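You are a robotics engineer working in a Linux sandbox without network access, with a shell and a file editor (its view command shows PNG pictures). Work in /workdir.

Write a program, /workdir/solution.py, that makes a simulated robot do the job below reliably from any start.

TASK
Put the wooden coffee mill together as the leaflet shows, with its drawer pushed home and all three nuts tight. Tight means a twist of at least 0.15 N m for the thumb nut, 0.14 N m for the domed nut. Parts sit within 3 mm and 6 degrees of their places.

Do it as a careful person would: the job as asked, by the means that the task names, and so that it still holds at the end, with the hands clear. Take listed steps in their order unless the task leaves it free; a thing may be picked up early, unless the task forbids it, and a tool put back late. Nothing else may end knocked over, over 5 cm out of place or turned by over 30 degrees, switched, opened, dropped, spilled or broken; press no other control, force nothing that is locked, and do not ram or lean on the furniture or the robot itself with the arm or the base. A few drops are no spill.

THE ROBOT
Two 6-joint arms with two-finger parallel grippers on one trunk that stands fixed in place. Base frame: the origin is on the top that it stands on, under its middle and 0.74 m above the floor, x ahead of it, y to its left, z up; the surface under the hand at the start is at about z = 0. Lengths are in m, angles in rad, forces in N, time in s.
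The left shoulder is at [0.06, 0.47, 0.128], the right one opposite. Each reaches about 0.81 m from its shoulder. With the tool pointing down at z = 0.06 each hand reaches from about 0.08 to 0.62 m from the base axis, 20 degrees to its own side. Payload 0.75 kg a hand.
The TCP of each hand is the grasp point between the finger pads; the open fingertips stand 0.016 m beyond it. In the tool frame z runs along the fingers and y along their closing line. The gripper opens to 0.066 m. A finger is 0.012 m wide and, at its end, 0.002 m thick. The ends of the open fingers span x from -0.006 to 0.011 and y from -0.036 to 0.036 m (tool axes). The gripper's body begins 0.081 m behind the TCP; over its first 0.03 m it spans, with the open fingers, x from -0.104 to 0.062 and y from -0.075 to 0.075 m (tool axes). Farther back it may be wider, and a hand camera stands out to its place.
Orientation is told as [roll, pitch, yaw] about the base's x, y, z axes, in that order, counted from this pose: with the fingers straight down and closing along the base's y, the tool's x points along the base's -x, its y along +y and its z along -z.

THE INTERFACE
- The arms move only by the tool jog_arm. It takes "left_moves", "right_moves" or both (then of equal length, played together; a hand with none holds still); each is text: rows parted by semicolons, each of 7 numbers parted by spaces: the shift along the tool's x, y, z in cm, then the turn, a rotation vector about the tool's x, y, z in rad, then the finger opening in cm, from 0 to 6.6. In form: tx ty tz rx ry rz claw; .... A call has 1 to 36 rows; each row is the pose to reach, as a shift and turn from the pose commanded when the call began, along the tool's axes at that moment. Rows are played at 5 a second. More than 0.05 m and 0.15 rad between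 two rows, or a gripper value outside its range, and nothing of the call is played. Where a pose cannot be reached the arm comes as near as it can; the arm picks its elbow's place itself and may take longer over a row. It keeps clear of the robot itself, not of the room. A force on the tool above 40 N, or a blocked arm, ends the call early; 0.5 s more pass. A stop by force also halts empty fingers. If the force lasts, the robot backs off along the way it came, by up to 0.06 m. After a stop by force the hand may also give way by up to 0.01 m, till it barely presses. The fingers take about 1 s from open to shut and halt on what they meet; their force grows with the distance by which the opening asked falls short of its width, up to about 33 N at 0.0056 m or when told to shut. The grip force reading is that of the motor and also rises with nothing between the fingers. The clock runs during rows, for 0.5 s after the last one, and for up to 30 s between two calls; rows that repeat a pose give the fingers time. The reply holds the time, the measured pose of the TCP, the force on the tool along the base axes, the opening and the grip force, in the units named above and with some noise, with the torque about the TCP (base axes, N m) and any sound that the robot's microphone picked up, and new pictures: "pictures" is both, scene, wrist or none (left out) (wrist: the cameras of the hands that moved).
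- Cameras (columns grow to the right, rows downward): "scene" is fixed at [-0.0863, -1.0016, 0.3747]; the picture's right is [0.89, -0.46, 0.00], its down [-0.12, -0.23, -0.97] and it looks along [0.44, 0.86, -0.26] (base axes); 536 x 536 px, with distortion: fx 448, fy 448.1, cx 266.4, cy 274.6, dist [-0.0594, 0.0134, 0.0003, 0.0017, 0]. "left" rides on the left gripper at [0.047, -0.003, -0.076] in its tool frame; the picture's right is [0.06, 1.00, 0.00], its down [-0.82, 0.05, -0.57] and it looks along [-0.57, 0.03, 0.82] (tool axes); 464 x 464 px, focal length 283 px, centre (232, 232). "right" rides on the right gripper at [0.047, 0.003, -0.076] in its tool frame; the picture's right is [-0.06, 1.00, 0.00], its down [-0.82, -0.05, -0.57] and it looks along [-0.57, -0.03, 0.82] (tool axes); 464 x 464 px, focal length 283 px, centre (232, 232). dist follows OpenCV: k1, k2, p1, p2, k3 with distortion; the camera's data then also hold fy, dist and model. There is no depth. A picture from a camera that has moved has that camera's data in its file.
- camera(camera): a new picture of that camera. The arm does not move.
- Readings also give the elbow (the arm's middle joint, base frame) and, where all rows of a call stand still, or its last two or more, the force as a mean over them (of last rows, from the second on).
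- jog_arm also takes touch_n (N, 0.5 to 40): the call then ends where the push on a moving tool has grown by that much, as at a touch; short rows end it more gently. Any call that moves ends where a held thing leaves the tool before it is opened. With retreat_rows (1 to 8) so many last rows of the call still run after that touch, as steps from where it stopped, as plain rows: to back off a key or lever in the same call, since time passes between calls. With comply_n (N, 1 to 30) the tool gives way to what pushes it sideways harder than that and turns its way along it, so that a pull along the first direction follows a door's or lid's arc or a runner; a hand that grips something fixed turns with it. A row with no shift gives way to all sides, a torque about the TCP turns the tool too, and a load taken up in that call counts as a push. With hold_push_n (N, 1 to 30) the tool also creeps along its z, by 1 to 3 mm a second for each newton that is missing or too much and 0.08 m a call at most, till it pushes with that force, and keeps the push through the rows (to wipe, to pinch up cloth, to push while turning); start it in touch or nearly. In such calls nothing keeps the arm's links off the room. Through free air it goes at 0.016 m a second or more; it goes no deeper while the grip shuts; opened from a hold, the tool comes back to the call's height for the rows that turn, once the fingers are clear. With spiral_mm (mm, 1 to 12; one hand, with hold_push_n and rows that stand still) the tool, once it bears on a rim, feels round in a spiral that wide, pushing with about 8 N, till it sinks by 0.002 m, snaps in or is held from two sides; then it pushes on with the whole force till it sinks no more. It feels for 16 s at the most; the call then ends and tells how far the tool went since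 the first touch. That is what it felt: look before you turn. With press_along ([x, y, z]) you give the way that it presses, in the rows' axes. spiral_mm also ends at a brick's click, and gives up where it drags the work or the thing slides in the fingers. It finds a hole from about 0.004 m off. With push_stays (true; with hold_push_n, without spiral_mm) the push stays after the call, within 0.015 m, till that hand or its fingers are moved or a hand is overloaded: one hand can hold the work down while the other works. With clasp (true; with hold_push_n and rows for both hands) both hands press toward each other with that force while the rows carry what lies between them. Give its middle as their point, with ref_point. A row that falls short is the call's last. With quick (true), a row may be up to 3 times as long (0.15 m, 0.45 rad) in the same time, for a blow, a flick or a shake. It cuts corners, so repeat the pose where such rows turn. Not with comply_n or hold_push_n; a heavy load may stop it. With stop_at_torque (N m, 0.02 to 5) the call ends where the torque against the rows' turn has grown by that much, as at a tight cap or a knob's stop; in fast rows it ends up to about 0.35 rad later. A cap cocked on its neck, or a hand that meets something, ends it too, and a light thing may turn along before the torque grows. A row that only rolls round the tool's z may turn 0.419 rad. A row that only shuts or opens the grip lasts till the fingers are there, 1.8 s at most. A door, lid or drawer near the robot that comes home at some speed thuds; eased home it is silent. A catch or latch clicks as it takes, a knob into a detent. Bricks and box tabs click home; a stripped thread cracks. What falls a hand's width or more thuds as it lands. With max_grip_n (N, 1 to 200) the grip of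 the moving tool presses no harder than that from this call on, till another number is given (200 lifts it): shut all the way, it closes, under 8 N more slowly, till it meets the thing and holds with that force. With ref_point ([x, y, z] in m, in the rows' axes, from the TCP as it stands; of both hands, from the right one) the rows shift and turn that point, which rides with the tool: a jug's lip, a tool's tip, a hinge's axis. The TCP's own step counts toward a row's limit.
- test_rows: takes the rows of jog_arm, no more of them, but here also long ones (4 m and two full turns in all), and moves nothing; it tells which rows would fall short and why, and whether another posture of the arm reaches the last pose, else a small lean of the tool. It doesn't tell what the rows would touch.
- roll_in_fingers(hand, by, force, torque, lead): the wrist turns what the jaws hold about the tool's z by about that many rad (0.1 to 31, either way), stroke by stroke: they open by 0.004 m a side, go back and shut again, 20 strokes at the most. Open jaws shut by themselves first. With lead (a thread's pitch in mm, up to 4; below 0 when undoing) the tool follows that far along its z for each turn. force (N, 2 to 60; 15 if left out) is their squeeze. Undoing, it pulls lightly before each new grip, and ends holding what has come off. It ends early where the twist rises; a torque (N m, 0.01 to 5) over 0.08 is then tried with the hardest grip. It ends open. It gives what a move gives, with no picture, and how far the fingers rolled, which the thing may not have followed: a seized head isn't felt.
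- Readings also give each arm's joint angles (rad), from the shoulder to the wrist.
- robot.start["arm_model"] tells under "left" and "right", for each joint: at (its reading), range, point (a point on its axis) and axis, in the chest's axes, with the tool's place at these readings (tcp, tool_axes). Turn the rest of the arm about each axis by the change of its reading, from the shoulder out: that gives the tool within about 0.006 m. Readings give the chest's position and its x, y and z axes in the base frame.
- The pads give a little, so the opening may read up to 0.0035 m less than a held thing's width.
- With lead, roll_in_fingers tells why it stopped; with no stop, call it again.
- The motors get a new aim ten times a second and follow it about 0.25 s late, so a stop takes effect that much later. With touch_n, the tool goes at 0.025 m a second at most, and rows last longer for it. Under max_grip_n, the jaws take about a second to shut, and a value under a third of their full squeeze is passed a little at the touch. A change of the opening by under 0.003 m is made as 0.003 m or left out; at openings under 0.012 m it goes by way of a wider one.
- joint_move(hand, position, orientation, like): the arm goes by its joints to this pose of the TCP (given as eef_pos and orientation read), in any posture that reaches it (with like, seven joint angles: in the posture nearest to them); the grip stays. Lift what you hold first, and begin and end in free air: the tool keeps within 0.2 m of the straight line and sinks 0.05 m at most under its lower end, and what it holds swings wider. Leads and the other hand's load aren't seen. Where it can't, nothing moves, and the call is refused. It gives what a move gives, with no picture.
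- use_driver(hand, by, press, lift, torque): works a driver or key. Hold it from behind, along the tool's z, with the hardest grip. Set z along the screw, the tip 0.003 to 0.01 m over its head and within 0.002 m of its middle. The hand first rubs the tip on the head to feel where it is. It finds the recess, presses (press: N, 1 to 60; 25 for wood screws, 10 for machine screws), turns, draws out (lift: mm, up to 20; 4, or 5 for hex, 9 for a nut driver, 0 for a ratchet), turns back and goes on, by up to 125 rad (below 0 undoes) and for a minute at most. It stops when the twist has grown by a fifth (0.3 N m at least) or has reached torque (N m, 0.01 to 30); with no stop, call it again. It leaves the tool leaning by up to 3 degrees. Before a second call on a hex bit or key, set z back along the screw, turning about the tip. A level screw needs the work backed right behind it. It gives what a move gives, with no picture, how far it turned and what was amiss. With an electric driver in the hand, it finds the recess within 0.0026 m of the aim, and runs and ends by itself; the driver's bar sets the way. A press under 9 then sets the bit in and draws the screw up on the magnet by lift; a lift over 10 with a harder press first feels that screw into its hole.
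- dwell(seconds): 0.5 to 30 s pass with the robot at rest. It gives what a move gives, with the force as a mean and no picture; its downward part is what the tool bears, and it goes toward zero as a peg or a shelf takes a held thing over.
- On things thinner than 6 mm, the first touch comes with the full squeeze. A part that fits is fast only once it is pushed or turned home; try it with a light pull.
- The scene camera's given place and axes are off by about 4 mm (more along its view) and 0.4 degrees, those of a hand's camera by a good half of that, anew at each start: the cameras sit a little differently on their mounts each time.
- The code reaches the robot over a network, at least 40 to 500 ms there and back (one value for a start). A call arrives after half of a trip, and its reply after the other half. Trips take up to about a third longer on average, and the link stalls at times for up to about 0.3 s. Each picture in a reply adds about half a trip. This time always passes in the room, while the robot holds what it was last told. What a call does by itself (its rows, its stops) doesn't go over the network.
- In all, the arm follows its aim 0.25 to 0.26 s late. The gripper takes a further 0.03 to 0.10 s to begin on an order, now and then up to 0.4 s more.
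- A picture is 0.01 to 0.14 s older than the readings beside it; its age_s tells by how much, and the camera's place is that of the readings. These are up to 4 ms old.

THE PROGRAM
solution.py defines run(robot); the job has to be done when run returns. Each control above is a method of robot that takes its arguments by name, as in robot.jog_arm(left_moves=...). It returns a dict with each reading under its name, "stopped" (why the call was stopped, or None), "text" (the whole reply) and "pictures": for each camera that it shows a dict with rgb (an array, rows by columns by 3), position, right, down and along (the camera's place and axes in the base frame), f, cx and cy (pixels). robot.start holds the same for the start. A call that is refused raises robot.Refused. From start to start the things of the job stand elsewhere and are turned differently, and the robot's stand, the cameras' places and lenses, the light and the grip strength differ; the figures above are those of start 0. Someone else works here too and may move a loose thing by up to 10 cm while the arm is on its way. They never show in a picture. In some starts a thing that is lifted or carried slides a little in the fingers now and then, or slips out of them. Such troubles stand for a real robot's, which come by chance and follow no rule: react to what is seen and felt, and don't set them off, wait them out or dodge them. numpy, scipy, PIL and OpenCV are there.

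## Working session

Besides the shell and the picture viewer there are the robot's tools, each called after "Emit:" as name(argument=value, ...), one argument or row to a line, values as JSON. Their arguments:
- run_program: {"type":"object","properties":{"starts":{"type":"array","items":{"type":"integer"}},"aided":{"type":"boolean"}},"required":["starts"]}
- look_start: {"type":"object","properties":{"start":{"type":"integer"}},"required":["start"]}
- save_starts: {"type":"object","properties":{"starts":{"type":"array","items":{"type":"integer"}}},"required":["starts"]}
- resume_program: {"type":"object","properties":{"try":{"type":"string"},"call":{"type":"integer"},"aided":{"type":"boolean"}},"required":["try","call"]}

Start 0 reads:
time_s: 0.0
left_eef_pos: [0.3008, 0.4702, 0.3242]
left_orientation: [0.002, 0.007, 0.0]
left_ft_force: [0.3, 0.1, -0.6]
left_torque: [-0.01, 0.02, 0.02]
left_grip_width: 0.0659
left_gripper_force: 0.0
left_joint angles: [0.0, -0.337, 0.0, 1.593, -0.002, 1.894, 0.0]
left_elbow: [0.0168, 0.47, 0.4308]
right_eef_pos: [0.2905, -0.3017, 0.3274]
right_orientation: [-0.005, 0.005, 0.0]
right_ft_force: [0.8, 0.4, -0.2]
right_torque: [-0.01, -0.02, -0.02]
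right_grip_width: 0.0659
right_gripper_force: 0.1
right_joint angles: [0.632, -0.19, 0.0, 1.445, 0.0, 1.894, 0.63]
right_elbow: [0.0611, -0.4689, 0.434]
chest position: [0.0, 0.0001, 0.128]
chest axes: [[1.0, -0.0004, 0.0], [0.0004, 1.0, 0.0], [0.0, 0.0, 1.0]]
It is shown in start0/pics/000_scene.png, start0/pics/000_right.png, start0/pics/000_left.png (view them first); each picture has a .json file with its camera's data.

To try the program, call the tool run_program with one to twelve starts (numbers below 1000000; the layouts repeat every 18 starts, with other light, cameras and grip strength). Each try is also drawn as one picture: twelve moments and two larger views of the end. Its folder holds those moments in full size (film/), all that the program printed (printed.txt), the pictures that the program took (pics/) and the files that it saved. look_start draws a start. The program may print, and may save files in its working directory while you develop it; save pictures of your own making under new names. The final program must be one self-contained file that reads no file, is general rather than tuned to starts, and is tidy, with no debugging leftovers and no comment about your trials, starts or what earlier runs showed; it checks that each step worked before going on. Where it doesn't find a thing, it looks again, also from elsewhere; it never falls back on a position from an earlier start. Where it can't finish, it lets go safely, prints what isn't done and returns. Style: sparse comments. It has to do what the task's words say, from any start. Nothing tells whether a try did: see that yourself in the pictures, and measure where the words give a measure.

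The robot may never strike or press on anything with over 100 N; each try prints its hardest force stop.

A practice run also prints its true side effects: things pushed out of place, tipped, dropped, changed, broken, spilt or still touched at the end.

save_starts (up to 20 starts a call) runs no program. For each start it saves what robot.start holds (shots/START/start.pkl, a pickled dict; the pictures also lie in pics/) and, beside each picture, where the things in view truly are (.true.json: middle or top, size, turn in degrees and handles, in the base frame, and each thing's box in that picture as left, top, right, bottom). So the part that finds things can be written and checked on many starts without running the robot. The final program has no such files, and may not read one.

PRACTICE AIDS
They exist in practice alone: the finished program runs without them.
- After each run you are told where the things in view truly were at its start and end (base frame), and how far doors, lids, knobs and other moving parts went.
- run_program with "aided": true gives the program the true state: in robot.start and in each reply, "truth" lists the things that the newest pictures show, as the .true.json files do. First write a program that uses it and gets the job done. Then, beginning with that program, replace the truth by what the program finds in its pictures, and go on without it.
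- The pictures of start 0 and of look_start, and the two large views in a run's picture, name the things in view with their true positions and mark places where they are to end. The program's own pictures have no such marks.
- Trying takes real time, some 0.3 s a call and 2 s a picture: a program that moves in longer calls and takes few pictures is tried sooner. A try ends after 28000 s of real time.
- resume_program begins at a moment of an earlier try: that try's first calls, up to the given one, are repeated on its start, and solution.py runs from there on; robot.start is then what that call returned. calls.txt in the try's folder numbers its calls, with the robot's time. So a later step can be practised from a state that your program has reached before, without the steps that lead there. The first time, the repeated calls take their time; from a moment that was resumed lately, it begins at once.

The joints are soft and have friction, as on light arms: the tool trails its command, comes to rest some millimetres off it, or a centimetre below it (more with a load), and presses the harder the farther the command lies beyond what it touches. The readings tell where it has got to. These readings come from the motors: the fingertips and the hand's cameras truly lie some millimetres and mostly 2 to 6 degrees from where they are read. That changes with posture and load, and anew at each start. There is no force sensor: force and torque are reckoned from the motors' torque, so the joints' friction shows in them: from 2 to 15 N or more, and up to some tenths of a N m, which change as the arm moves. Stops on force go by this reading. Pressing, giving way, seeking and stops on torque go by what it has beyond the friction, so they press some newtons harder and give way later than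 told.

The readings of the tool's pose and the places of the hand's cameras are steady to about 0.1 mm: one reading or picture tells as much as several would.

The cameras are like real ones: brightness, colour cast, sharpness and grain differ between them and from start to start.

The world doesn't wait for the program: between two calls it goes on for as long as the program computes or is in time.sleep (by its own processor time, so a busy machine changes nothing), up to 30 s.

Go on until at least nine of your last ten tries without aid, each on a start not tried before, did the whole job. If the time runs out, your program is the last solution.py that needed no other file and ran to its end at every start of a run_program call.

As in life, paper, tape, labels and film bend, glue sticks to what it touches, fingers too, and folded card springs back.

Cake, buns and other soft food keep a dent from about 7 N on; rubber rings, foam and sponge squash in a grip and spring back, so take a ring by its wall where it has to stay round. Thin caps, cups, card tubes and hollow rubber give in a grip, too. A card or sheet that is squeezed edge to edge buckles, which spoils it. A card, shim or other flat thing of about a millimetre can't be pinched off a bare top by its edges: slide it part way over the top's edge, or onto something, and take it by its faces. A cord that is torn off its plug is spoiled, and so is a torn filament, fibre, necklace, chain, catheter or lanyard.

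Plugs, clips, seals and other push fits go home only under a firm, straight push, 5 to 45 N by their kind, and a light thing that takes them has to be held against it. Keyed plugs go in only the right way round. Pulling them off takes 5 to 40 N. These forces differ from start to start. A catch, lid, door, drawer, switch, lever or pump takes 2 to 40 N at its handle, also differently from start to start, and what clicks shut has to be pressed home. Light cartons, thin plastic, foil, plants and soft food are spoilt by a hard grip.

```bash
cd /workdir; ls -laR . | head -50; cat start0/pics/*.json; nproc; free -g; python3 -c "import sys, numpy, scipy, cv2, PIL; print(sys.version, numpy.__version__, scipy.__version__, cv2.__version__, PIL.__version__)"; pip list 2>/dev/null
```

```text
.:
total 16
drwxr-xr-x  4 agent agent 4096 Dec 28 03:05 .
drwxr-xr-x 22 root  root  4096 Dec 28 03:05 ..
drwxr-xr-x  2 agent agent 4096 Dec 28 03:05 pics
drwxr-xr-x  3 agent agent 4096 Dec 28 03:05 start0

./pics:
total 8
drwxr-xr-x 2 agent agent 4096 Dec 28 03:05 .
drwxr-xr-x 4 agent agent 4096 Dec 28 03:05 ..

./start0:
total 12
drwxr-xr-x 3 agent agent 4096 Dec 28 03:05 .
drwxr-xr-x 4 agent agent 4096 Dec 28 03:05 ..
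drwxr-xr-x 2 agent agent 4096 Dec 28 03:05 pics

./start0/pics:
total 1136
drwxr-xr-x 2 agent agent   4096 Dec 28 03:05 .
drwxr-xr-x 3 agent agent   4096 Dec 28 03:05 ..
-rw-r--r-- 1 agent agent    197 Jan  1  1970 000_left.json
-rw-r--r-- 1 agent agent 317709 Jan  1  1970 000_left.png
-rw-r--r-- 1 agent agent    199 Jan  1  1970 000_right.json
-rw-r--r-- 1 agent agent 336043 Jan  1  1970 000_right.png
-rw-r--r-- 1 agent agent    276 Jan  1  1970 000_scene.json
-rw-r--r-- 1 agent agent 481399 Jan  1  1970 000_scene.png
{"position": [0.2548, 0.4676, 0.401], "right": [-0.0597, 0.9982, 0.0025], "down": [0.8213, 0.0477, 0.5685], "along": [0.5673, 0.0361, -0.8227], "f": 283.1, "cx": 232.0, "cy": 232.0, "age_s": 0.043}{"position": [0.2435, -0.2984, 0.4019], "right": [0.06, 0.9982, -0.0053], "down": [0.8202, -0.0463, 0.5702], "along": [0.5689, -0.0386, -0.8215], "f": 283.1, "cx": 232.0, "cy": 232.0, "age_s": 0.043}{"position": [-0.0863, -1.0016, 0.3747], "right": [0.8881, -0.4596, 0.0], "down": [-0.118, -0.228, -0.9665], "along": [0.4442, 0.8583, -0.2567], "f": 448.0, "cx": 266.4, "cy": 274.6, "fy": 448.1, "dist": [-0.0594, 0.0134, 0.0003, 0.0017, 0], "model": "radial", "age_s": 0.033}2
               total        used        free      shared  buff/cache   available
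Mem:               3           0           3           0           0           3
Swap:              0           0           0
3.13.15 (main, Aug  5 2026, 12:25:43) [GCC 15.3.0] 2.3.5 1.16.1 4.12.0 12.3.0
```

View /workdir/start0/pics/000_scene.png

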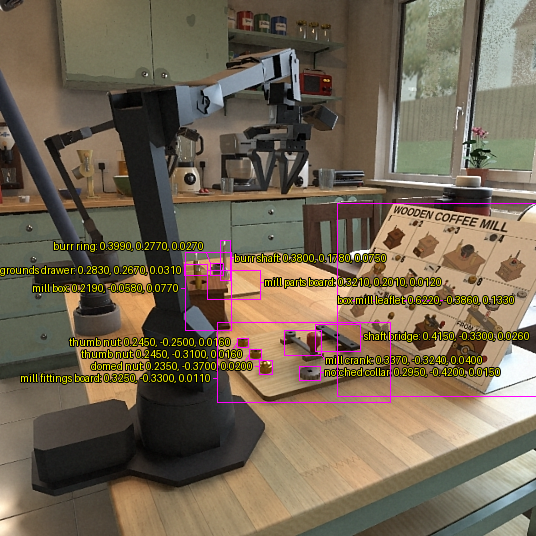

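View /workdir/start0/pics/000_right.png

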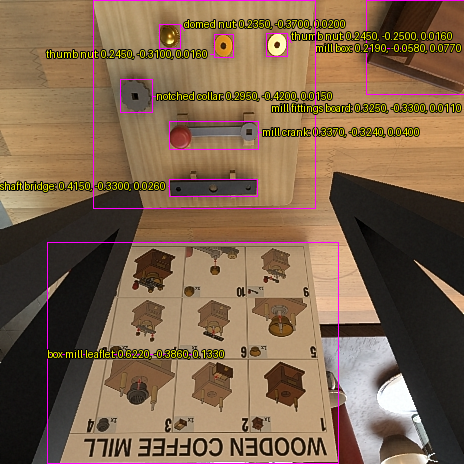

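View /workdir/start0/pics/000_left.png

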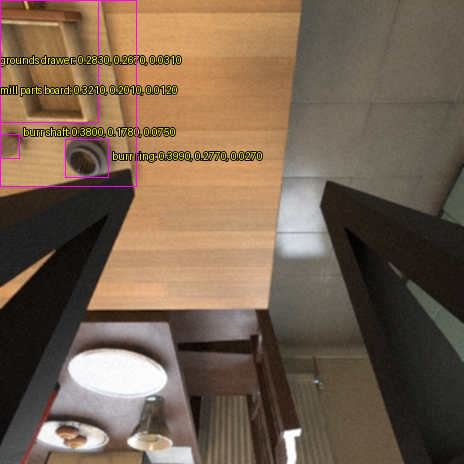

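Emit:
save_starts(
  starts=[0,1,2,3,4,5,6,7,8,9,10,11,12,13,14,15,16,17],
)

```text
shots/0: start.pkl, pics/000_scene.true.json, pics/000_right.true.json, pics/000_left.true.json
shots/1: start.pkl, pics/000_scene.true.json, pics/000_right.true.json, pics/000_left.true.json
shots/2: start.pkl, pics/000_scene.true.json, pics/000_right.true.json, pics/000_left.true.json
shots/3: start.pkl, pics/000_scene.true.json, pics/000_right.true.json, pics/000_left.true.json
shots/4: start.pkl, pics/000_scene.true.json, pics/000_right.true.json, pics/000_left.true.json
shots/5: start.pkl, pics/000_scene.true.json, pics/000_right.true.json, pics/000_left.true.json
shots/6: start.pkl, pics/000_scene.true.json, pics/000_right.true.json, pics/000_left.true.json
shots/7: start.pkl, pics/000_scene.true.json, pics/000_right.true.json, pics/000_left.true.json
shots/8: start.pkl, pics/000_scene.true.json, pics/000_right.true.json, pics/000_left.true.json
shots/9: start.pkl, pics/000_scene.true.json, pics/000_right.true.json, pics/000_left.true.json
shots/10: start.pkl, pics/000_scene.true.json, pics/000_right.true.json, pics/000_left.true.json
shots/11: start.pkl, pics/000_scene.true.json, pics/000_right.true.json, pics/000_left.true.json
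shots/12: start.pkl, pics/000_scene.true.json, pics/000_right.true.json, pics/000_left.true.json
shots/13: start.pkl, pics/000_scene.true.json, pics/000_right.true.json, pics/000_left.true.json
shots/14: start.pkl, pics/000_scene.true.json, pics/000_right.true.json, pics/000_left.true.json
shots/15: start.pkl, pics/000_scene.true.json, pics/000_right.true.json, pics/000_left.true.json
shots/16: start.pkl, pics/000_scene.true.json, pics/000_right.true.json, pics/000_left.true.json
shots/17: start.pkl, pics/000_scene.true.json, pics/000_right.true.json, pics/000_left.true.json
```

```bash
cd /workdir; ls shots/0 shots/0/pics; cat shots/0/pics/*.true.json; python3 -c "
import pickle
d=pickle.load(open('shots/0/start.pkl','rb'))
for k,v in d.items():
    if k=='pictures':
        for c,p in v.items(): print(c,{a:(b.shape if hasattr(b,'shape') and a=='rgb' else b) for a,b in p.items()})
    else: print(k,repr(v))
"
```

```text
shots/0:
pics
start.pkl

shots/0/pics:
000_left.json
000_left.png
000_left.true.json
000_right.json
000_right.png
000_right.true.json
000_scene.json
000_scene.png
000_scene.true.json
{"time_s": 0.0, "things": [{"name": "mill box", "centre": [0.219, -0.058, 0.077], "size": [0.132, 0.134, 0.153], "yaw": -106.0, "tilt": 0, "foot_top_z": [0.0, 0.153]}, {"name": "grounds drawer", "centre": [0.283, 0.267, 0.031], "size": [0.086, 0.126, 0.042], "yaw": -92.0, "tilt": 0, "foot_top_z": [0.01, 0.052], "box": [0, 0, 98, 122]}, {"name": "burr ring", "centre": [0.399, 0.277, 0.027], "size": [0.054, 0.054, 0.034], "yaw": -92.0, "tilt": 0, "foot_top_z": [0.01, 0.044], "box": [65, 139, 108, 177]}, {"name": "burr shaft", "centre": [0.38, 0.178, 0.075], "size": [0.028, 0.028, 0.126], "yaw": -92.0, "tilt": 0, "foot_top_z": [0.012, 0.138], "box": [0, 134, 19, 158]}, {"name":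 "shaft bridge", "centre": [0.415, -0.33, 0.026], "size": [0.122, 0.022, 0.007], "yaw": -90.0, "tilt": 0, "foot_top_z": [0.022, 0.029]}, {"name": "notched collar", "centre": [0.295, -0.42, 0.015], "size": [0.035, 0.035, 0.009], "yaw": -90.0, "tilt": 0, "foot_top_z": [0.01, 0.019]}, {"name": "mill crank", "centre": [0.337, -0.324, 0.04], "size": [0.109, 0.026, 0.04], "yaw": -90.0, "tilt": 0, "foot_top_z": [0.02, 0.06]}, {"name": "domed nut", "centre": [0.235, -0.37, 0.02], "size": [0.022, 0.022, 0.019], "yaw": -90.0, "tilt": 0, "foot_top_z": [0.01, 0.029]}, {"name": "thumb nut", "centre": [0.245, -0.25, 0.016], "size": [0.022, 0.022, 0.012], "yaw": -90.0, "tilt": 0, "foot_top_z": [0.01, 0.022]}, {"name": "thumb nut", "centre": [0.245, -0.31, 0.016], "size": [0.022, 0.022, 0.012], "yaw": -90.0, "tilt": 0, "foot_top_z": [0.01, 0.022]}, {"name": "mill fittings board", "centre": [0.325, -0.33, 0.011], "size": [0.24, 0.26, 0.022], "yaw": -90.0, "tilt": 0, "foot_top_z": [0.0, 0.022]}, {"name": "box mill leaflet", "centre": [0.622, -0.386, 0.133], "size": [0.42, 0.193, 0.265], "yaw": -91.0, "tilt": 0, "foot_top_z": [0.0, 0.265]}, {"name": "mill parts board", "centre": [0.321, 0.201, 0.012], "size": [0.26, 0.26, 0.024], "yaw": -92.0, "tilt": 0, "foot_top_z": [0.0, 0.024], "box": [0, 0, 136, 186]}]}{"time_s": 0.0, "things": [{"name": "mill box", "centre": [0.219, -0.058, 0.077], "size": [0.132, 0.134, 0.153], "yaw": -106.0, "tilt": 0, "foot_top_z": [0.0, 0.153], "box": [366, 0, 464, 94]}, {"name": "grounds drawer", "centre": [0.283, 0.267, 0.031], "size": [0.086, 0.126, 0.042], "yaw": -92.0, "tilt": 0, "foot_top_z": [0.01, 0.052]}, {"name": "burr ring", "centre": [0.399, 0.277, 0.027], "size": [0.054, 0.054, 0.034], "yaw": -92.0, "tilt": 0, "foot_top_z": [0.01, 0.044]}, {"name": "burr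 shaft", "centre": [0.38, 0.178, 0.075], "size": [0.028, 0.028, 0.126], "yaw": -92.0, "tilt": 0, "foot_top_z": [0.012, 0.138]}, {"name": "shaft bridge", "centre": [0.415, -0.33, 0.026], "size": [0.122, 0.022, 0.007], "yaw": -90.0, "tilt": 0, "foot_top_z": [0.022, 0.029], "box": [169, 179, 257, 196]}, {"name": "notched collar", "centre": [0.295, -0.42, 0.015], "size": [0.035, 0.035, 0.009], "yaw": -90.0, "tilt": 0, "foot_top_z": [0.01, 0.019], "box": [120, 79, 152, 112]}, {"name": "mill crank", "centre": [0.337, -0.324, 0.04], "size": [0.109, 0.026, 0.04], "yaw": -90.0, "tilt": 0, "foot_top_z": [0.02, 0.06], "box": [169, 121, 258, 149]}, {"name": "domed nut", "centre": [0.235, -0.37, 0.02], "size": [0.022, 0.022, 0.019], "yaw": -90.0, "tilt": 0, "foot_top_z": [0.01, 0.029], "box": [159, 24, 180, 48]}, {"name": "thumb nut", "centre": [0.245, -0.25, 0.016], "size": [0.022, 0.022, 0.012], "yaw": -90.0, "tilt": 0, "foot_top_z": [0.01, 0.022], "box": [266, 33, 287, 56]}, {"name": "thumb nut", "centre": [0.245, -0.31, 0.016], "size": [0.022, 0.022, 0.012], "yaw": -90.0, "tilt": 0, "foot_top_z": [0.01, 0.022], "box": [214, 34, 233, 57]}, {"name": "mill fittings board", "centre": [0.325, -0.33, 0.011], "size": [0.24, 0.26, 0.022], "yaw": -90.0, "tilt": 0, "foot_top_z": [0.0, 0.022], "box": [93, 0, 315, 208]}, {"name": "box mill leaflet", "centre": [0.622, -0.386, 0.133], "size": [0.42, 0.193, 0.265], "yaw": -91.0, "tilt": 0, "foot_top_z": [0.0, 0.265], "box": [47, 242, 338, 463]}, {"name": "mill parts board", "centre": [0.321, 0.201, 0.012], "size": [0.26, 0.26, 0.024], "yaw": -92.0, "tilt": 0, "foot_top_z": [0.0, 0.024]}]}{"time_s": 0.0, "things": [{"name": "mill box", "centre": [0.219, -0.058, 0.077], "size": [0.132, 0.134, 0.153], "yaw": -106.0, "tilt": 0, "foot_top_z": [0.0,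 0.153], "box": [185, 252, 231, 330]}, {"name": "grounds drawer", "centre": [0.283, 0.267, 0.031], "size": [0.086, 0.126, 0.042], "yaw": -92.0, "tilt": 0, "foot_top_z": [0.01, 0.052], "box": [184, 264, 207, 275]}, {"name": "burr ring", "centre": [0.399, 0.277, 0.027], "size": [0.054, 0.054, 0.034], "yaw": -92.0, "tilt": 0, "foot_top_z": [0.01, 0.044], "box": [210, 263, 223, 275]}, {"name": "burr shaft", "centre": [0.38, 0.178, 0.075], "size": [0.028, 0.028, 0.126], "yaw": -92.0, "tilt": 0, "foot_top_z": [0.012, 0.138], "box": [220, 240, 230, 280]}, {"name": "shaft bridge", "centre": [0.415, -0.33, 0.026], "size": [0.122, 0.022, 0.007], "yaw": -90.0, "tilt": 0, "foot_top_z": [0.022, 0.029], "box": [315, 324, 360, 351]}, {"name": "notched collar", "centre": [0.295, -0.42, 0.015], "size": [0.035, 0.035, 0.009], "yaw": -90.0, "tilt": 0, "foot_top_z": [0.01, 0.019], "box": [299, 366, 320, 380]}, {"name": "mill crank", "centre": [0.337, -0.324, 0.04], "size": [0.109, 0.026, 0.04], "yaw": -90.0, "tilt": 0, "foot_top_z": [0.02, 0.06], "box": [284, 330, 321, 355]}, {"name": "domed nut", "centre": [0.235, -0.37, 0.02], "size": [0.022, 0.022, 0.019], "yaw": -90.0, "tilt": 0, "foot_top_z": [0.01, 0.029], "box": [259, 360, 272, 374]}, {"name": "thumb nut", "centre": [0.245, -0.25, 0.016], "size": [0.022, 0.022, 0.012], "yaw": -90.0, "tilt": 0, "foot_top_z": [0.01, 0.022], "box": [237, 338, 248, 347]}, {"name": "thumb nut", "centre": [0.245, -0.31, 0.016], "size": [0.022, 0.022, 0.012], "yaw": -90.0, "tilt": 0, "foot_top_z": [0.01, 0.022], "box": [249, 349, 261, 359]}, {"name": "mill fittings board", "centre": [0.325, -0.33, 0.011], "size": [0.24, 0.26, 0.022], "yaw": -90.0, "tilt": 0, "foot_top_z": [0.0, 0.022], "box": [217, 322, 390, 402]}, {"name": "box mill leaflet", "centre": [0.622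, -0.386, 0.133], "size": [0.42, 0.193, 0.265], "yaw": -91.0, "tilt": 0, "foot_top_z": [0.0, 0.265], "box": [337, 203, 548, 396]}, {"name": "mill parts board", "centre": [0.321, 0.201, 0.012], "size": [0.26, 0.26, 0.024], "yaw": -92.0, "tilt": 0, "foot_top_z": [0.0, 0.024], "box": [207, 270, 260, 299]}]}stopped None
text 'time_s: 0.0\nleft_eef_pos: [0.3008, 0.4702, 0.3242]\nleft_orientation: [0.002, 0.007, 0.0]\nleft_ft_force: [0.3, 0.1, -0.6]\nleft_torque: [-0.01, 0.02, 0.02]\nleft_grip_width: 0.0659\nleft_gripper_force: 0.0\nleft_joint angles: [0.0, -0.337, 0.0, 1.593, -0.002, 1.894, 0.0]\nleft_elbow: [0.0168, 0.47, 0.4308]\nright_eef_pos: [0.2905, -0.3017, 0.3274]\nright_orientation: [-0.005, 0.005, 0.0]\nright_ft_force: [0.8, 0.4, -0.2]\nright_torque: [-0.01, -0.02, -0.02]\nright_grip_width: 0.0659\nright_gripper_force: 0.1\nright_joint angles: [0.632, -0.19, 0.0, 1.445, 0.0, 1.894, 0.63]\nright_elbow: [0.0611, -0.4689, 0.434]\nchest position: [0.0, 0.0001, 0.128]\nchest axes: [[1.0, -0.0004, 0.0], [0.0004, 1.0, 0.0], [0.0, 0.0, 1.0]]'
time_s 0.0
left_eef_pos [0.3008, 0.4702, 0.3242]
left_orientation [0.002, 0.007, 0.0]
left_ft_force [0.3, 0.1, -0.6]
left_torque [-0.01, 0.02, 0.02]
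left_grip_width 0.0659
left_gripper_force 0.0
left_joint angles [0.0, -0.337, 0.0, 1.593, -0.002, 1.894, 0.0]
left_elbow [0.0168, 0.47, 0.4308]
right_eef_pos [0.2905, -0.3017, 0.3274]
right_orientation [-0.005, 0.005, 0.0]
right_ft_force [0.8, 0.4, -0.2]
right_torque [-0.01, -0.02, -0.02]
right_grip_width 0.0659
right_gripper_force 0.1
right_joint angles [0.632, -0.19, 0.0, 1.445, 0.0, 1.894, 0.63]
right_elbow [0.0611, -0.4689, 0.434]
chest position [0.0, 0.0001, 0.128]
chest axes [[1.0, -0.0004, 0.0], [0.0004, 1.0, 0.0], [0.0, 0.0, 1.0]]
scene {'position': array([-0.0863, -1.0016,  0.3747]), 'right': array([ 0.8881, -0.4596,  0.    ]), 'down': array([-0.118 , -0.228 , -0.9665]), 'along': array([ 0.4442,  0.8583, -0.2567]), 'f': 448.0, 'cx': 266.4, 'cy': 274.6, 'fy': 448.1, 'dist': array([-0.0594,  0.0134,  0.0003,  0.0017,  0.    ]), 'model': 'radial', 'age_s': 0.033, 'rgb': (536, 536, 3)}
right {'position': array([ 0.2435, -0.2984,  0.4019]), 'right': array([ 0.06  ,  0.9982, -0.0053]), 'down': array([ 0.8202, -0.0463,  0.5702]), 'along': array([ 0.5689, -0.0386, -0.8215]), 'f': 283.1, 'cx': 232.0, 'cy': 232.0, 'age_s': 0.043, 'rgb': (464, 464, 3)}
left {'position': array([0.2548, 0.4676, 0.401 ]), 'right': array([-0.0597,  0.9982,  0.0025]), 'down': array([0.8213, 0.0477, 0.5685]), 'along': array([ 0.5673,  0.0361, -0.8227]), 'f': 283.1, 'cx': 232.0, 'cy': 232.0, 'age_s': 0.043, 'rgb': (464, 464, 3)}
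arm_model {'left': {'at': [0.00052, -0.33772, 0.0, 1.59314, -0.00192, 1.89421, -0.00035], 'range': [[-3.05433, 3.05433], [-1.81514, 1.22173], [0.0, 0.0], [0.03491, 3.10669], [-3.05433, 3.05433], [-1.8326, 2.19911], [-3.05433, 3.05433]], 'point': [[0.06, 0.47, -0.048], [0.06, 0.47, 0.0], [0.06, 0.47, 0.0], [0.0168, 0.47, 0.3028], [0.2069, 0.4699, 0.3648], [0.302, 0.4699, 0.3959], [0.3012, 0.4701, 0.2911]], 'axis': [[0.0, 0.0, -1.0], [0.0006, 1.0, 0.0], [0.0, 0.0, 0.0], [0.0006, 1.0, 0.0], [-0.9507, 0.0006, -0.3101], [0.0, 1.0, 0.0019], [0.0082, -0.0019, 1.0]], 'slides': [False, False, False, False, False, False, False], 'tcp': [0.3005, 0.4702, 0.1961], 'tool_axes': [[-1.0, -0.0005, 0.0074], [-0.0004, 1.0, 0.0019], [-0.0074, 0.0019, -1.0]]}, 'right': {'at': [0.63129, -0.18972, 0.0, 1.44566, -0.00052, 1.89386, 0.63041], 'range': [[-3.05433, 3.05433], [-1.81514, 1.22173], [0.0, 0.0], [0.03491, 3.10669], [-3.05433, 3.05433], [-1.8326, 2.19911], [-3.05433, 3.05433]], 'point': [[0.06, -0.47, -0.048], [0.06, -0.47, 0.0], [0.06, -0.47, 0.0], [0.0615, -0.4689, 0.3059], [0.2151, -0.3566, 0.3678], [0.2918, -0.3005, 0.3988], [0.2911, -0.3011, 0.2941]], 'axis': [[0.0, 0.0, 1.0], [-0.5902, 0.8072, 0.0], [0.0, 0.0, 0.0], [-0.5902, 0.8072, 0.0], [0.7675, 0.5612, 0.3097], [-0.5901, 0.8073, -0.0005], [-0.0063, -0.0052, -1.0]], 'slides': [False, False, False, False, False, False, False], 'tcp': [0.2906, -0.3015, 0.1991], 'tool_axes': [[-1.0, 0.0, 0.0055], [0.0, 1.0, -0.0052], [-0.0055, -0.0052, -1.0]]}}
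```

```bash
cd /workdir; python3 -c "
import json,pickle
for s in range(18):
    d=pickle.load(open(f'shots/{s}/start.pkl','rb'))
    print('---',s, d['left_eef_pos'], d['right_eef_pos'], d['chest position'], d['pictures']['scene']['position'], d['pictures']['scene']['along'], d['arm_model']['left']['point'][0], d['arm_model']['right']['point'][0],d['pictures']['left']['f'],d['pictures']['right']['f'])
    t=json.load(open(f'shots/{s}/pics/000_scene.true.json'))
    for x in t['things']: print('  ',x['name'],x['centre'],x['size'],x['yaw'])
" | head -300
```

```text
--- 0 [0.3008, 0.4702, 0.3242] [0.2905, -0.3017, 0.3274] [0.0, 0.0001, 0.128] [-0.0863 -1.0016  0.3747] [ 0.4442  0.8583 -0.2567] [0.06, 0.47, -0.048] [0.06, -0.47, -0.048] 283.1 283.1
   mill box [0.219, -0.058, 0.077] [0.132, 0.134, 0.153] -106.0
   grounds drawer [0.283, 0.267, 0.031] [0.086, 0.126, 0.042] -92.0
   burr ring [0.399, 0.277, 0.027] [0.054, 0.054, 0.034] -92.0
   burr shaft [0.38, 0.178, 0.075] [0.028, 0.028, 0.126] -92.0
   shaft bridge [0.415, -0.33, 0.026] [0.122, 0.022, 0.007] -90.0
   notched collar [0.295, -0.42, 0.015] [0.035, 0.035, 0.009] -90.0
   mill crank [0.337, -0.324, 0.04] [0.109, 0.026, 0.04] -90.0
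   domed nut [0.235, -0.37, 0.02] [0.022, 0.022, 0.019] -90.0
   thumb nut [0.245, -0.25, 0.016] [0.022, 0.022, 0.012] -90.0
   thumb nut [0.245, -0.31, 0.016] [0.022, 0.022, 0.012] -90.0
   mill fittings board [0.325, -0.33, 0.011] [0.24, 0.26, 0.022] -90.0
   box mill leaflet [0.622, -0.386, 0.133] [0.42, 0.193, 0.265] -91.0
   mill parts board [0.321, 0.201, 0.012] [0.26, 0.26, 0.024] -92.0
--- 1 [0.3964, 0.4693, 0.2758] [0.3207, -0.2692, 0.2789] [0.0, 0.0001, 0.128] [-0.4536  1.0533  0.7203] [ 0.5412 -0.7438 -0.3924] [0.06, 0.47, -0.048] [0.06, -0.47, -0.048] 283.1 283.1
   mill box [0.231, -0.03, 0.077] [0.132, 0.134, 0.153] -102.0
   grounds drawer [0.279, 0.267, 0.031] [0.086, 0.126, 0.042] -89.0
   burr ring [0.395, 0.285, 0.027] [0.054, 0.054, 0.034] -89.0
   burr shaft [0.382, 0.184, 0.075] [0.028, 0.028, 0.126] -89.0
   brass hopper [0.253, 0.132, 0.027] [0.077, 0.077, 0.033] -89.0
   shaft bridge [0.417, -0.333, 0.026] [0.122, 0.022, 0.007] -89.0
   notched collar [0.298, -0.424, 0.015] [0.035, 0.035, 0.009] -89.0
   mill crank [0.339, -0.327, 0.04] [0.109, 0.026, 0.04] -89.0
   domed nut [0.237, -0.375, 0.02] [0.022, 0.022, 0.019] -89.0
   thumb nut [0.246, -0.255, 0.016] [0.022, 0.022, 0.012] -89.0
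   thumb nut [0.246, -0.315, 0.016] [0.022, 0.022, 0.012] -89.0
   mill fittings board [0.327, -0.334, 0.011] [0.24, 0.26, 0.022] -89.0
   box mill leaflet [0.578, -0.438, 0.133] [0.42, 0.193, 0.265] -92.0
   mill parts board [0.321, 0.203, 0.012] [0.26, 0.26, 0.024] -89.0
--- 2 [0.2888, 0.0311, 0.2524] [0.3443, -0.28, 0.2545] [0.0, 0.0001, 0.1279] [-0.0322 -1.0236  0.3813] [ 0.416   0.8791 -0.2326] [0.06, 0.47, -0.048] [0.06, -0.47, -0.048] 283.1 283.1
   mill box [0.267, 0.027, 0.077] [0.132, 0.134, 0.153] -93.0
   grounds drawer [0.275, 0.358, 0.031] [0.086, 0.126, 0.042] -97.0
   burr ring [0.392, 0.359, 0.027] [0.054, 0.054, 0.034] -97.0
   burr shaft [0.365, 0.261, 0.075] [0.028, 0.028, 0.126] -97.0
   brass hopper [0.23, 0.228, 0.027] [0.077, 0.077, 0.033] -97.0
   shaft bridge [0.417, -0.299, 0.026] [0.122, 0.022, 0.007] -87.0
   notched collar [0.302, -0.395, 0.015] [0.035, 0.035, 0.009] -87.0
   mill crank [0.339, -0.296, 0.04] [0.109, 0.026, 0.04] -87.0
   domed nut [0.239, -0.348, 0.02] [0.022, 0.022, 0.019] -87.0
   thumb nut [0.243, -0.228, 0.016] [0.022, 0.022, 0.012] -87.0
   thumb nut [0.246, -0.288, 0.016] [0.022, 0.022, 0.012] -87.0
   mill fittings board [0.327, -0.304, 0.011] [0.24, 0.26, 0.022] -87.0
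   box mill leaflet [0.617, -0.387, 0.133] [0.42, 0.193, 0.265] -88.0
   mill parts board [0.308, 0.288, 0.012] [0.26, 0.26, 0.024] -97.0
--- 3 [0.2893, 0.0213, 0.2531] [0.2954, -0.1956, 0.2873] [-0.0002, 0.0, 0.128] [ 0.0083 -0.0912  1.1842] [ 0.2106  0.0067 -0.9776] [0.06, 0.47, -0.048] [0.06, -0.47, -0.048] 283.1 283.1
   mill box [0.233, -0.046, 0.077] [0.132, 0.134, 0.153] -118.0
   grounds drawer [0.274, 0.339, 0.031] [0.086, 0.126, 0.042] -88.0
   burr ring [0.389, 0.358, 0.027] [0.054, 0.054, 0.034] -88.0
   burr shaft [0.378, 0.258, 0.075] [0.028, 0.028, 0.126] -88.0
   brass hopper [0.25, 0.203, 0.027] [0.077, 0.077, 0.033] -88.0
   shaft bridge [0.415, -0.28, 0.026] [0.122, 0.022, 0.007] -90.0
   notched collar [0.295, -0.37, 0.015] [0.035, 0.035, 0.009] -90.0
   mill crank [0.337, -0.274, 0.04] [0.109, 0.026, 0.04] -90.0
   domed nut [0.235, -0.32, 0.02] [0.022, 0.022, 0.019] -90.0
   thumb nut [0.245, -0.2, 0.016] [0.022, 0.022, 0.012] -90.0
   thumb nut [0.245, -0.26, 0.016] [0.022, 0.022, 0.012] -90.0
   mill fittings board [0.325, -0.28, 0.011] [0.24, 0.26, 0.022] -90.0
   mill parts board [0.317, 0.275, 0.012] [0.26, 0.26, 0.024] -88.0
   box mill leaflet [0.601, -0.395, 0.133] [0.42, 0.193, 0.265] -90.0
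--- 4 [0.2888, 0.0298, 0.2523] [0.2929, -0.2992, 0.2837] [-0.0, 0.0, 0.1279] [-0.3536  0.6317  0.4427] [ 0.6445 -0.7007 -0.3061] [0.06, 0.47, -0.048] [0.06, -0.47, -0.048] 283.1 283.1
   mill box [0.227, -0.04, 0.077] [0.132, 0.134, 0.153] -83.0
   grounds drawer [0.275, 0.27, 0.031] [0.086, 0.126, 0.042] -85.0
   burr ring [0.389, 0.296, 0.027] [0.054, 0.054, 0.034] -85.0
   burr shaft [0.383, 0.195, 0.075] [0.028, 0.028, 0.126] -85.0
   brass hopper [0.259, 0.133, 0.027] [0.077, 0.077, 0.033] -85.0
   shaft bridge [0.415, -0.33, 0.026] [0.122, 0.022, 0.007] -90.0
   notched collar [0.295, -0.42, 0.015] [0.035, 0.035, 0.009] -90.0
   mill crank [0.337, -0.324, 0.04] [0.109, 0.026, 0.04] -90.0
   domed nut [0.235, -0.37, 0.02] [0.022, 0.022, 0.019] -90.0
   thumb nut [0.245, -0.25, 0.016] [0.022, 0.022, 0.012] -90.0
   thumb nut [0.245, -0.31, 0.016] [0.022, 0.022, 0.012] -90.0
   mill fittings board [0.325, -0.33, 0.011] [0.24, 0.26, 0.022] -90.0
   mill parts board [0.322, 0.209, 0.012] [0.26, 0.26, 0.024] -85.0
   box mill leaflet [0.581, -0.419, 0.133] [0.42, 0.193, 0.265] -92.0
--- 5 [0.2898, 0.0197, 0.2524] [0.2915, -0.36, 0.3195] [-0.0, 0.0, 0.1278] [-0.1334 -1.3137  0.7239] [ 0.3492  0.8237 -0.4467] [0.06, 0.47, -0.048] [0.06, -0.47, -0.048] 283.1 283.1
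   mill box [0.259, -0.094, 0.077] [0.132, 0.134, 0.153] -92.0
   grounds drawer [0.28, 0.267, 0.031] [0.086, 0.126, 0.042] -90.0
   burr ring [0.396, 0.282, 0.027] [0.054, 0.054, 0.034] -90.0
   burr shaft [0.381, 0.182, 0.075] [0.028, 0.028, 0.126] -90.0
   brass hopper [0.251, 0.132, 0.027] [0.077, 0.077, 0.033] -90.0
   shaft bridge [0.413, -0.354, 0.026] [0.122, 0.022, 0.007] -98.0
   notched collar [0.282, -0.427, 0.015] [0.035, 0.035, 0.009] -98.0
   mill crank [0.336, -0.337, 0.04] [0.109, 0.026, 0.04] -98.0
   domed nut [0.229, -0.37, 0.02] [0.022, 0.022, 0.019] -98.0
   thumb nut [0.255, -0.252, 0.016] [0.022, 0.022, 0.012] -98.0
   thumb nut [0.247, -0.312, 0.016] [0.022, 0.022, 0.012] -98.0
   mill parts board [0.321, 0.202, 0.012] [0.26, 0.26, 0.024] -90.0
   mill fittings board [0.324, -0.342, 0.011] [0.24, 0.26, 0.022] -98.0
   box mill leaflet [0.598, -0.437, 0.133] [0.42, 0.193, 0.265] -91.0
--- 6 [0.3967, 0.4698, 0.252] [0.3934, -0.4269, 0.2555] [-0.0001, 0.0, 0.1279] [-0.2202 -1.3158  0.5182] [ 0.439   0.8485 -0.2955] [0.06, 0.47, -0.048] [0.06, -0.47, -0.048] 283.1 283.1
   mill box [0.256, -0.089, 0.077] [0.132, 0.134, 0.153] -55.0
   grounds drawer [0.276, 0.276, 0.031] [0.086, 0.126, 0.042] -92.0
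   burr ring [0.392, 0.288, 0.027] [0.054, 0.054, 0.034] -92.0
   burr shaft [0.375, 0.188, 0.075] [0.028, 0.028, 0.126] -92.0
   brass hopper [0.243, 0.142, 0.027] [0.077, 0.077, 0.033] -92.0
   shaft bridge [0.417, -0.319, 0.026] [0.122, 0.022, 0.007] -86.0
   notched collar [0.303, -0.417, 0.015] [0.035, 0.035, 0.009] -86.0
   mill crank [0.338, -0.318, 0.04] [0.109, 0.026, 0.04] -86.0
   domed nut [0.24, -0.371, 0.02] [0.022, 0.022, 0.019] -86.0
   thumb nut [0.242, -0.25, 0.016] [0.022, 0.022, 0.012] -86.0
   thumb nut [0.246, -0.31, 0.016] [0.022, 0.022, 0.012] -86.0
   mill fittings board [0.327, -0.325, 0.011] [0.24, 0.26, 0.022] -86.0
   box mill leaflet [0.626, -0.394, 0.133] [0.42, 0.193, 0.265] -85.0
   mill parts board [0.315, 0.21, 0.012] [0.26, 0.26, 0.024] -92.0
--- 7 [0.3966, 0.4695, 0.2793] [0.333, -0.2536, 0.2842] [0.0, 0.0, 0.1281] [-0.0367 -1.309   0.6831] [ 0.2739  0.8733 -0.403 ] [0.06, 0.47, -0.048] [0.06, -0.47, -0.048] 283.1 283.1
   mill box [0.22, -0.016, 0.077] [0.132, 0.134, 0.153] -119.0
   grounds drawer [0.287, 0.319, 0.031] [0.086, 0.126, 0.042] -97.0
   burr ring [0.404, 0.319, 0.027] [0.054, 0.054, 0.034] -97.0
   burr shaft [0.377, 0.222, 0.075] [0.028, 0.028, 0.126] -97.0
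   brass hopper [0.242, 0.188, 0.027] [0.077, 0.077, 0.033] -97.0
   shaft bridge [0.416, -0.29, 0.026] [0.122, 0.022, 0.007] -93.0
   notched collar [0.291, -0.373, 0.015] [0.035, 0.035, 0.009] -93.0
   mill crank [0.338, -0.279, 0.04] [0.109, 0.026, 0.04] -93.0
   domed nut [0.234, -0.32, 0.02] [0.022, 0.022, 0.019] -93.0
   thumb nut [0.251, -0.201, 0.016] [0.022, 0.022, 0.012] -93.0
   thumb nut [0.247, -0.261, 0.016] [0.022, 0.022, 0.012] -93.0
   mill fittings board [0.326, -0.285, 0.011] [0.24, 0.26, 0.022] -93.0
   mill parts board [0.32, 0.249, 0.012] [0.26, 0.26, 0.024] -97.0
   box mill leaflet [0.627, -0.386, 0.133] [0.42, 0.193, 0.265] -91.0
--- 8 [0.3961, 0.4698, 0.2513] [0.3563, -0.4036, 0.2559] [0.0002, 0.0001, 0.1278] [ 0.0642 -1.0321  0.4747] [ 0.2658  0.8866 -0.3784] [0.06, 0.47, -0.048] [0.06, -0.47, -0.048] 283.1 283.1
   mill box [0.268, -0.11, 0.077] [0.132, 0.134, 0.153] -74.0
   grounds drawer [0.29, 0.278, 0.031] [0.086, 0.126, 0.042] -109.0
   burr ring [0.405, 0.255, 0.027] [0.054, 0.054, 0.034] -109.0
   burr shaft [0.358, 0.165, 0.075] [0.028, 0.028, 0.126] -109.0
   brass hopper [0.219, 0.16, 0.027] [0.077, 0.077, 0.033] -109.0
   shaft bridge [0.415, -0.368, 0.026] [0.122, 0.022, 0.007] -93.0
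   notched collar [0.291, -0.453, 0.015] [0.035, 0.035, 0.009] -93.0
   mill crank [0.338, -0.358, 0.04] [0.109, 0.026, 0.04] -93.0
   domed nut [0.234, -0.4, 0.02] [0.022, 0.022, 0.019] -93.0
   thumb nut [0.249, -0.281, 0.016] [0.022, 0.022, 0.012] -93.0
   thumb nut [0.246, -0.341, 0.016] [0.022, 0.022, 0.012] -93.0
   mill fittings board [0.325, -0.364, 0.011] [0.24, 0.26, 0.022] -93.0
   box mill leaflet [0.582, -0.412, 0.133] [0.42, 0.193, 0.265] -92.0
   mill parts board [0.308, 0.204, 0.012] [0.26, 0.26, 0.024] -109.0
--- 9 [0.3005, 0.4696, 0.3256] [0.2826, -0.3093, 0.359] [0.0001, 0.0, 0.1281] [-0.0016 -1.3821  0.4581] [ 0.257   0.9379 -0.233 ] [0.06, 0.47, -0.048] [0.06, -0.47, -0.048] 283.1 283.1
   mill box [0.226, -0.077, 0.077] [0.132, 0.134, 0.153] -65.0
   grounds drawer [0.28, 0.3, 0.031] [0.086, 0.126, 0.042] -94.0
   burr ring [0.397, 0.307, 0.027] [0.054, 0.054, 0.034] -94.0
   burr shaft [0.375, 0.208, 0.075] [0.028, 0.028, 0.126] -94.0
   brass hopper [0.241, 0.168, 0.027] [0.077, 0.077, 0.033] -94.0
   shaft bridge [0.417, -0.332, 0.026] [0.122, 0.022, 0.007] -82.0
   notched collar [0.311, -0.438, 0.015] [0.035, 0.035, 0.009] -82.0
   mill crank [0.339, -0.337, 0.04] [0.109, 0.026, 0.04] -82.0
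   domed nut [0.244, -0.397, 0.02] [0.022, 0.022, 0.019] -82.0
   thumb nut [0.237, -0.277, 0.016] [0.022, 0.022, 0.012] -82.0
   thumb nut [0.246, -0.336, 0.016] [0.022, 0.022, 0.012] -82.0
   mill fittings board [0.328, -0.345, 0.011] [0.24, 0.26, 0.022] -82.0
   mill parts board [0.316, 0.232, 0.012] [0.26, 0.26, 0.024] -94.0
   box mill leaflet [0.62, -0.388, 0.133] [0.42, 0.193, 0.265] -87.0
--- 10 [0.3002, 0.4696, 0.3084] [0.3721, -0.4011, 0.3116] [0.0, -0.0001, 0.128] [ 0.0749 -1.0137  0.5537] [ 0.2728  0.8397 -0.4694] [0.06, 0.47, -0.048] [0.06, -0.47, -0.048] 283.1 283.1
   mill box [0.265, -0.102, 0.077] [0.132, 0.134, 0.153] -121.0
   grounds drawer [0.282, 0.316, 0.031] [0.086, 0.126, 0.042] -107.0
   burr ring [0.397, 0.297, 0.027] [0.054, 0.054, 0.034] -107.0
   burr shaft [0.354, 0.205, 0.075] [0.028, 0.028, 0.126] -107.0
   brass hopper [0.215, 0.195, 0.027] [0.077, 0.077, 0.033] -107.0
   shaft bridge [0.418, -0.357, 0.026] [0.122, 0.022, 0.007] -91.0
   notched collar [0.296, -0.445, 0.015] [0.035, 0.035, 0.009] -91.0
   mill crank [0.34, -0.349, 0.04] [0.109, 0.026, 0.04] -91.0
   domed nut [0.237, -0.394, 0.02] [0.022, 0.022, 0.019] -91.0
   thumb nut [0.249, -0.274, 0.016] [0.022, 0.022, 0.012] -91.0
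   thumb nut [0.248, -0.334, 0.016] [0.022, 0.022, 0.012] -91.0
   mill fittings board [0.328, -0.355, 0.011] [0.24, 0.26, 0.022] -91.0
   box mill leaflet [0.614, -0.397, 0.133] [0.42, 0.193, 0.265] -86.0
   mill parts board [0.303, 0.242, 0.012] [0.26, 0.26, 0.024] -107.0
--- 11 [0.3007, 0.4704, 0.3242] [0.3283, -0.3746, 0.328] [-0.0001, 0.0002, 0.1279] [ 0.2209 -1.0374  0.5026] [ 0.1289  0.9088 -0.3968] [0.06, 0.47, -0.048] [0.06, -0.47, -0.048] 283.1 283.1
   mill box [0.271, -0.033, 0.077] [0.132, 0.134, 0.153] -71.0
   grounds drawer [0.276, 0.304, 0.031] [0.086, 0.126, 0.042] -90.0
   burr ring [0.392, 0.319, 0.027] [0.054, 0.054, 0.034] -90.0
   burr shaft [0.376, 0.219, 0.075] [0.028, 0.028, 0.126] -90.0
   brass hopper [0.246, 0.169, 0.027] [0.077, 0.077, 0.033] -90.0
   shaft bridge [0.418, -0.334, 0.026] [0.122, 0.022, 0.007] -86.0
   notched collar [0.305, -0.433, 0.015] [0.035, 0.035, 0.009] -86.0
   mill crank [0.34, -0.334, 0.04] [0.109, 0.026, 0.04] -86.0
   domed nut [0.241, -0.387, 0.02] [0.022, 0.022, 0.019] -86.0
   thumb nut [0.243, -0.267, 0.016] [0.022, 0.022, 0.012] -86.0
   thumb nut [0.247, -0.327, 0.016] [0.022, 0.022, 0.012] -86.0
   mill fittings board [0.328, -0.341, 0.011] [0.24, 0.26, 0.022] -86.0
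   box mill leaflet [0.623, -0.385, 0.133] [0.42, 0.193, 0.265] -85.0
   mill parts board [0.316, 0.239, 0.012] [0.26, 0.26, 0.024] -90.0
--- 12 [0.3002, 0.4699, 0.3264] [0.2818, -0.309, 0.3457] [0.0, -0.0002, 0.1281] [-0.0925 -0.9515  0.5029] [ 0.4341  0.8047 -0.405 ] [0.06, 0.47, -0.048] [0.06, -0.47, -0.048] 283.1 283.1
   mill box [0.227, -0.046, 0.077] [0.132, 0.134, 0.153] -72.0
   grounds drawer [0.273, 0.272, 0.031] [0.086, 0.126, 0.042] -90.0
   burr ring [0.389, 0.287, 0.027] [0.054, 0.054, 0.034] -90.0
   burr shaft [0.374, 0.187, 0.075] [0.028, 0.028, 0.126] -90.0
   shaft bridge [0.415, -0.332, 0.026] [0.122, 0.022, 0.007] -90.0
   notched collar [0.295, -0.421, 0.015] [0.035, 0.035, 0.009] -90.0
   mill crank [0.337, -0.325, 0.04] [0.109, 0.026, 0.04] -90.0
   domed nut [0.235, -0.371, 0.02] [0.022, 0.022, 0.019] -90.0
   thumb nut [0.245, -0.251, 0.016] [0.022, 0.022, 0.012] -90.0
   thumb nut [0.245, -0.311, 0.016] [0.022, 0.022, 0.012] -90.0
   mill fittings board [0.325, -0.332, 0.011] [0.24, 0.26, 0.022] -90.0
   mill parts board [0.314, 0.207, 0.012] [0.26, 0.26, 0.024] -90.0
   box mill leaflet [0.604, -0.401, 0.133] [0.42, 0.193, 0.265] -98.0
--- 13 [0.3008, 0.4703, 0.3259] [0.3011, -0.2913, 0.3478] [-0.0, 0.0, 0.128] [-0.0787 -0.9435  1.21  ] [ 0.3049  0.5858 -0.7509] [0.06, 0.47, -0.048] [0.06, -0.47, -0.048] 283.1 283.1
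   mill box [0.243, -0.061, 0.077] [0.132, 0.134, 0.153] -63.0
   grounds drawer [0.279, 0.27, 0.031] [0.086, 0.126, 0.042] -90.0
   burr ring [0.395, 0.285, 0.027] [0.054, 0.054, 0.034] -90.0
   burr shaft [0.38, 0.185, 0.075] [0.028, 0.028, 0.126] -90.0
   brass hopper [0.249, 0.135, 0.027] [0.077, 0.077, 0.033] -90.0
   shaft bridge [0.415, -0.33, 0.026] [0.122, 0.022, 0.007] -90.0
   notched collar [0.295, -0.42, 0.015] [0.035, 0.035, 0.009] -90.0
   mill crank [0.337, -0.324, 0.04] [0.109, 0.026, 0.04] -90.0
   domed nut [0.235, -0.37, 0.02] [0.022, 0.022, 0.019] -90.0
   thumb nut [0.245, -0.25, 0.016] [0.022, 0.022, 0.012] -90.0
   thumb nut [0.245, -0.31, 0.016] [0.022, 0.022, 0.012] -90.0
   mill fittings board [0.325, -0.33, 0.011] [0.24, 0.26, 0.022] -90.0
   mill parts board [0.32, 0.205, 0.012] [0.26, 0.26, 0.024] -90.0
   box mill leaflet [0.612, -0.407, 0.133] [0.42, 0.193, 0.265] -93.0
--- 14 [0.3002, 0.4706, 0.3215] [0.3146, -0.2766, 0.3246] [0.0001, -0.0001, 0.1279] [-0.0913 -0.091   1.5317] [ 0.2188  0.0357 -0.9751] [0.06, 0.47, -0.048] [0.06, -0.47, -0.048] 283.1 283.1
   mill box [0.231, -0.081, 0.077] [0.132, 0.134, 0.153] -92.0
   grounds drawer [0.271, 0.313, 0.031] [0.086, 0.126, 0.042] -95.0
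   burr ring [0.388, 0.319, 0.027] [0.054, 0.054, 0.034] -95.0
   burr shaft [0.365, 0.221, 0.075] [0.028, 0.028, 0.126] -95.0
   brass hopper [0.232, 0.181, 0.027] [0.077, 0.077, 0.033] -95.0
   shaft bridge [0.415, -0.33, 0.026] [0.122, 0.022, 0.007] -90.0
   notched collar [0.295, -0.42, 0.015] [0.035, 0.035, 0.009] -90.0
   mill crank [0.337, -0.324, 0.04] [0.109, 0.026, 0.04] -90.0
   domed nut [0.235, -0.37, 0.02] [0.022, 0.022, 0.019] -90.0
   thumb nut [0.245, -0.25, 0.016] [0.022, 0.022, 0.012] -90.0
   thumb nut [0.245, -0.31, 0.016] [0.022, 0.022, 0.012] -90.0
   mill fittings board [0.325, -0.33, 0.011] [0.24, 0.26, 0.022] -90.0
   mill parts board [0.307, 0.245, 0.012] [0.26, 0.26, 0.024] -95.0
   box mill leaflet [0.607, -0.391, 0.133] [0.42, 0.193, 0.265] -98.0
--- 15 [0.3002, 0.4699, 0.3189] [0.3085, -0.2834, 0.3203] [0.0001, 0.0, 0.128] [-0.0658  0.9117  0.4553] [ 0.4153 -0.8488 -0.3271] [0.06, 0.47, -0.048] [0.06, -0.47, -0.048] 283.1 283.1
   mill box [0.242, -0.041, 0.077] [0.132, 0.134, 0.153] -110.0
   grounds drawer [0.277, 0.272, 0.031] [0.086, 0.126, 0.042] -95.0
   burr ring [0.393, 0.276, 0.027] [0.054, 0.054, 0.034] -95.0
   burr shaft [0.369, 0.178, 0.075] [0.028, 0.028, 0.126] -95.0
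   brass hopper [0.235, 0.14, 0.027] [0.077, 0.077, 0.033] -95.0
   shaft bridge [0.417, -0.341, 0.026] [0.122, 0.022, 0.007] -82.0
   notched collar [0.311, -0.447, 0.015] [0.035, 0.035, 0.009] -82.0
   mill crank [0.339, -0.346, 0.04] [0.109, 0.026, 0.04] -82.0
   domed nut [0.245, -0.406, 0.02] [0.022, 0.022, 0.019] -82.0
   thumb nut [0.238, -0.286, 0.016] [0.022, 0.022, 0.012] -82.0
   thumb nut [0.246, -0.345, 0.016] [0.022, 0.022, 0.012] -82.0
   mill fittings board [0.328, -0.354, 0.011] [0.24, 0.26, 0.022] -82.0
   box mill leaflet [0.608, -0.405, 0.133] [0.42, 0.193, 0.265] -96.0
   mill parts board [0.311, 0.203, 0.012] [0.26, 0.26, 0.024] -95.0
--- 16 [0.2881, 0.0342, 0.2533] [0.2854, -0.2097, 0.3053] [-0.0001, -0.0001, 0.1282] [ 0.1803 -0.9954  0.6111] [ 0.1473  0.8519 -0.5025] [0.06, 0.47, -0.048] [0.06, -0.47, -0.048] 283.1 283.1
   mill box [0.259, -0.036, 0.077] [0.132, 0.134, 0.153] -116.0
   grounds drawer [0.276, 0.31, 0.031] [0.086, 0.126, 0.042] -89.0
   burr ring [0.392, 0.328, 0.027] [0.054, 0.054, 0.034] -89.0
   burr shaft [0.379, 0.228, 0.075] [0.028, 0.028, 0.126] -89.0
   brass hopper [0.25, 0.175, 0.027] [0.077, 0.077, 0.033] -89.0
   shaft bridge [0.416, -0.307, 0.026] [0.122, 0.022, 0.007] -97.0
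   notched collar [0.286, -0.382, 0.015] [0.035, 0.035, 0.009] -97.0
   mill crank [0.339, -0.291, 0.04] [0.109, 0.026, 0.04] -97.0
   domed nut [0.232, -0.325, 0.02] [0.022, 0.022, 0.019] -97.0
   thumb nut [0.257, -0.207, 0.016] [0.022, 0.022, 0.012] -97.0
   thumb nut [0.25, -0.267, 0.016] [0.022, 0.022, 0.012] -97.0
   mill fittings board [0.327, -0.296, 0.011] [0.24, 0.26, 0.022] -97.0
   mill parts board [0.319, 0.246, 0.012] [0.26, 0.26, 0.024] -89.0
   box mill leaflet [0.64, -0.384, 0.133] [0.42, 0.193, 0.265] -90.0
--- 17 [0.3005, 0.4703, 0.3237] [0.3147, -0.367, 0.3281] [0.0001, 0.0001, 0.128] [-0.0225 -1.039   0.4118] [ 0.3888  0.8803 -0.2719] [0.06, 0.47, -0.048] [0.06, -0.47, -0.048] 283.1 283.1
   mill box [0.231, -0.08, 0.077] [0.132, 0.134, 0.153] -91.0
   grounds drawer [0.273, 0.285, 0.031] [0.086, 0.126, 0.042] -105.0
   burr ring [0.388, 0.27, 0.027] [0.054, 0.054, 0.034] -105.0
   burr shaft [0.348, 0.177, 0.075] [0.028, 0.028, 0.126] -105.0
   brass hopper [0.21, 0.162, 0.027] [0.077, 0.077, 0.033] -105.0
   shaft bridge [0.417, -0.329, 0.026] [0.122, 0.022, 0.007] -80.0
   notched collar [0.314, -0.437, 0.015] [0.035, 0.035, 0.009] -80.0
   mill crank [0.339, -0.335, 0.04] [0.109, 0.026, 0.04] -80.0
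   domed nut [0.246, -0.398, 0.02] [0.022, 0.022, 0.019] -80.0
   thumb nut [0.236, -0.278, 0.016] [0.022, 0.022, 0.012] -80.0
   thumb nut [0.246, -0.337, 0.016] [0.022, 0.022, 0.012] -80.0
   mill fittings board [0.328, -0.344, 0.011] [0.24, 0.26, 0.022] -80.0
   box mill leaflet [0.617, -0.416, 0.133] [0.42, 0.193, 0.265] -91.0
   mill parts board [0.295, 0.212, 0.012] [0.26, 0.26, 0.024] -105.0
```

```bash
cd /workdir; mkdir -p v; python3 -c "
from PIL import Image
for cam in ['scene','right','left']:
  for k in range(2):
    ims=[Image.open(f'shots/{s}/pics/000_{cam}.png') for s in range(9*k,9*k+9)]
    w,h=ims[0].size
    M=Image.new('RGB',(3*w,3*h))
    for i,im in enumerate(ims): M.paste(im,((i%3)*w,(i//3)*h))
    M.save(f'v/m_{cam}{k}.png')
"
```

```text
(no output)
```

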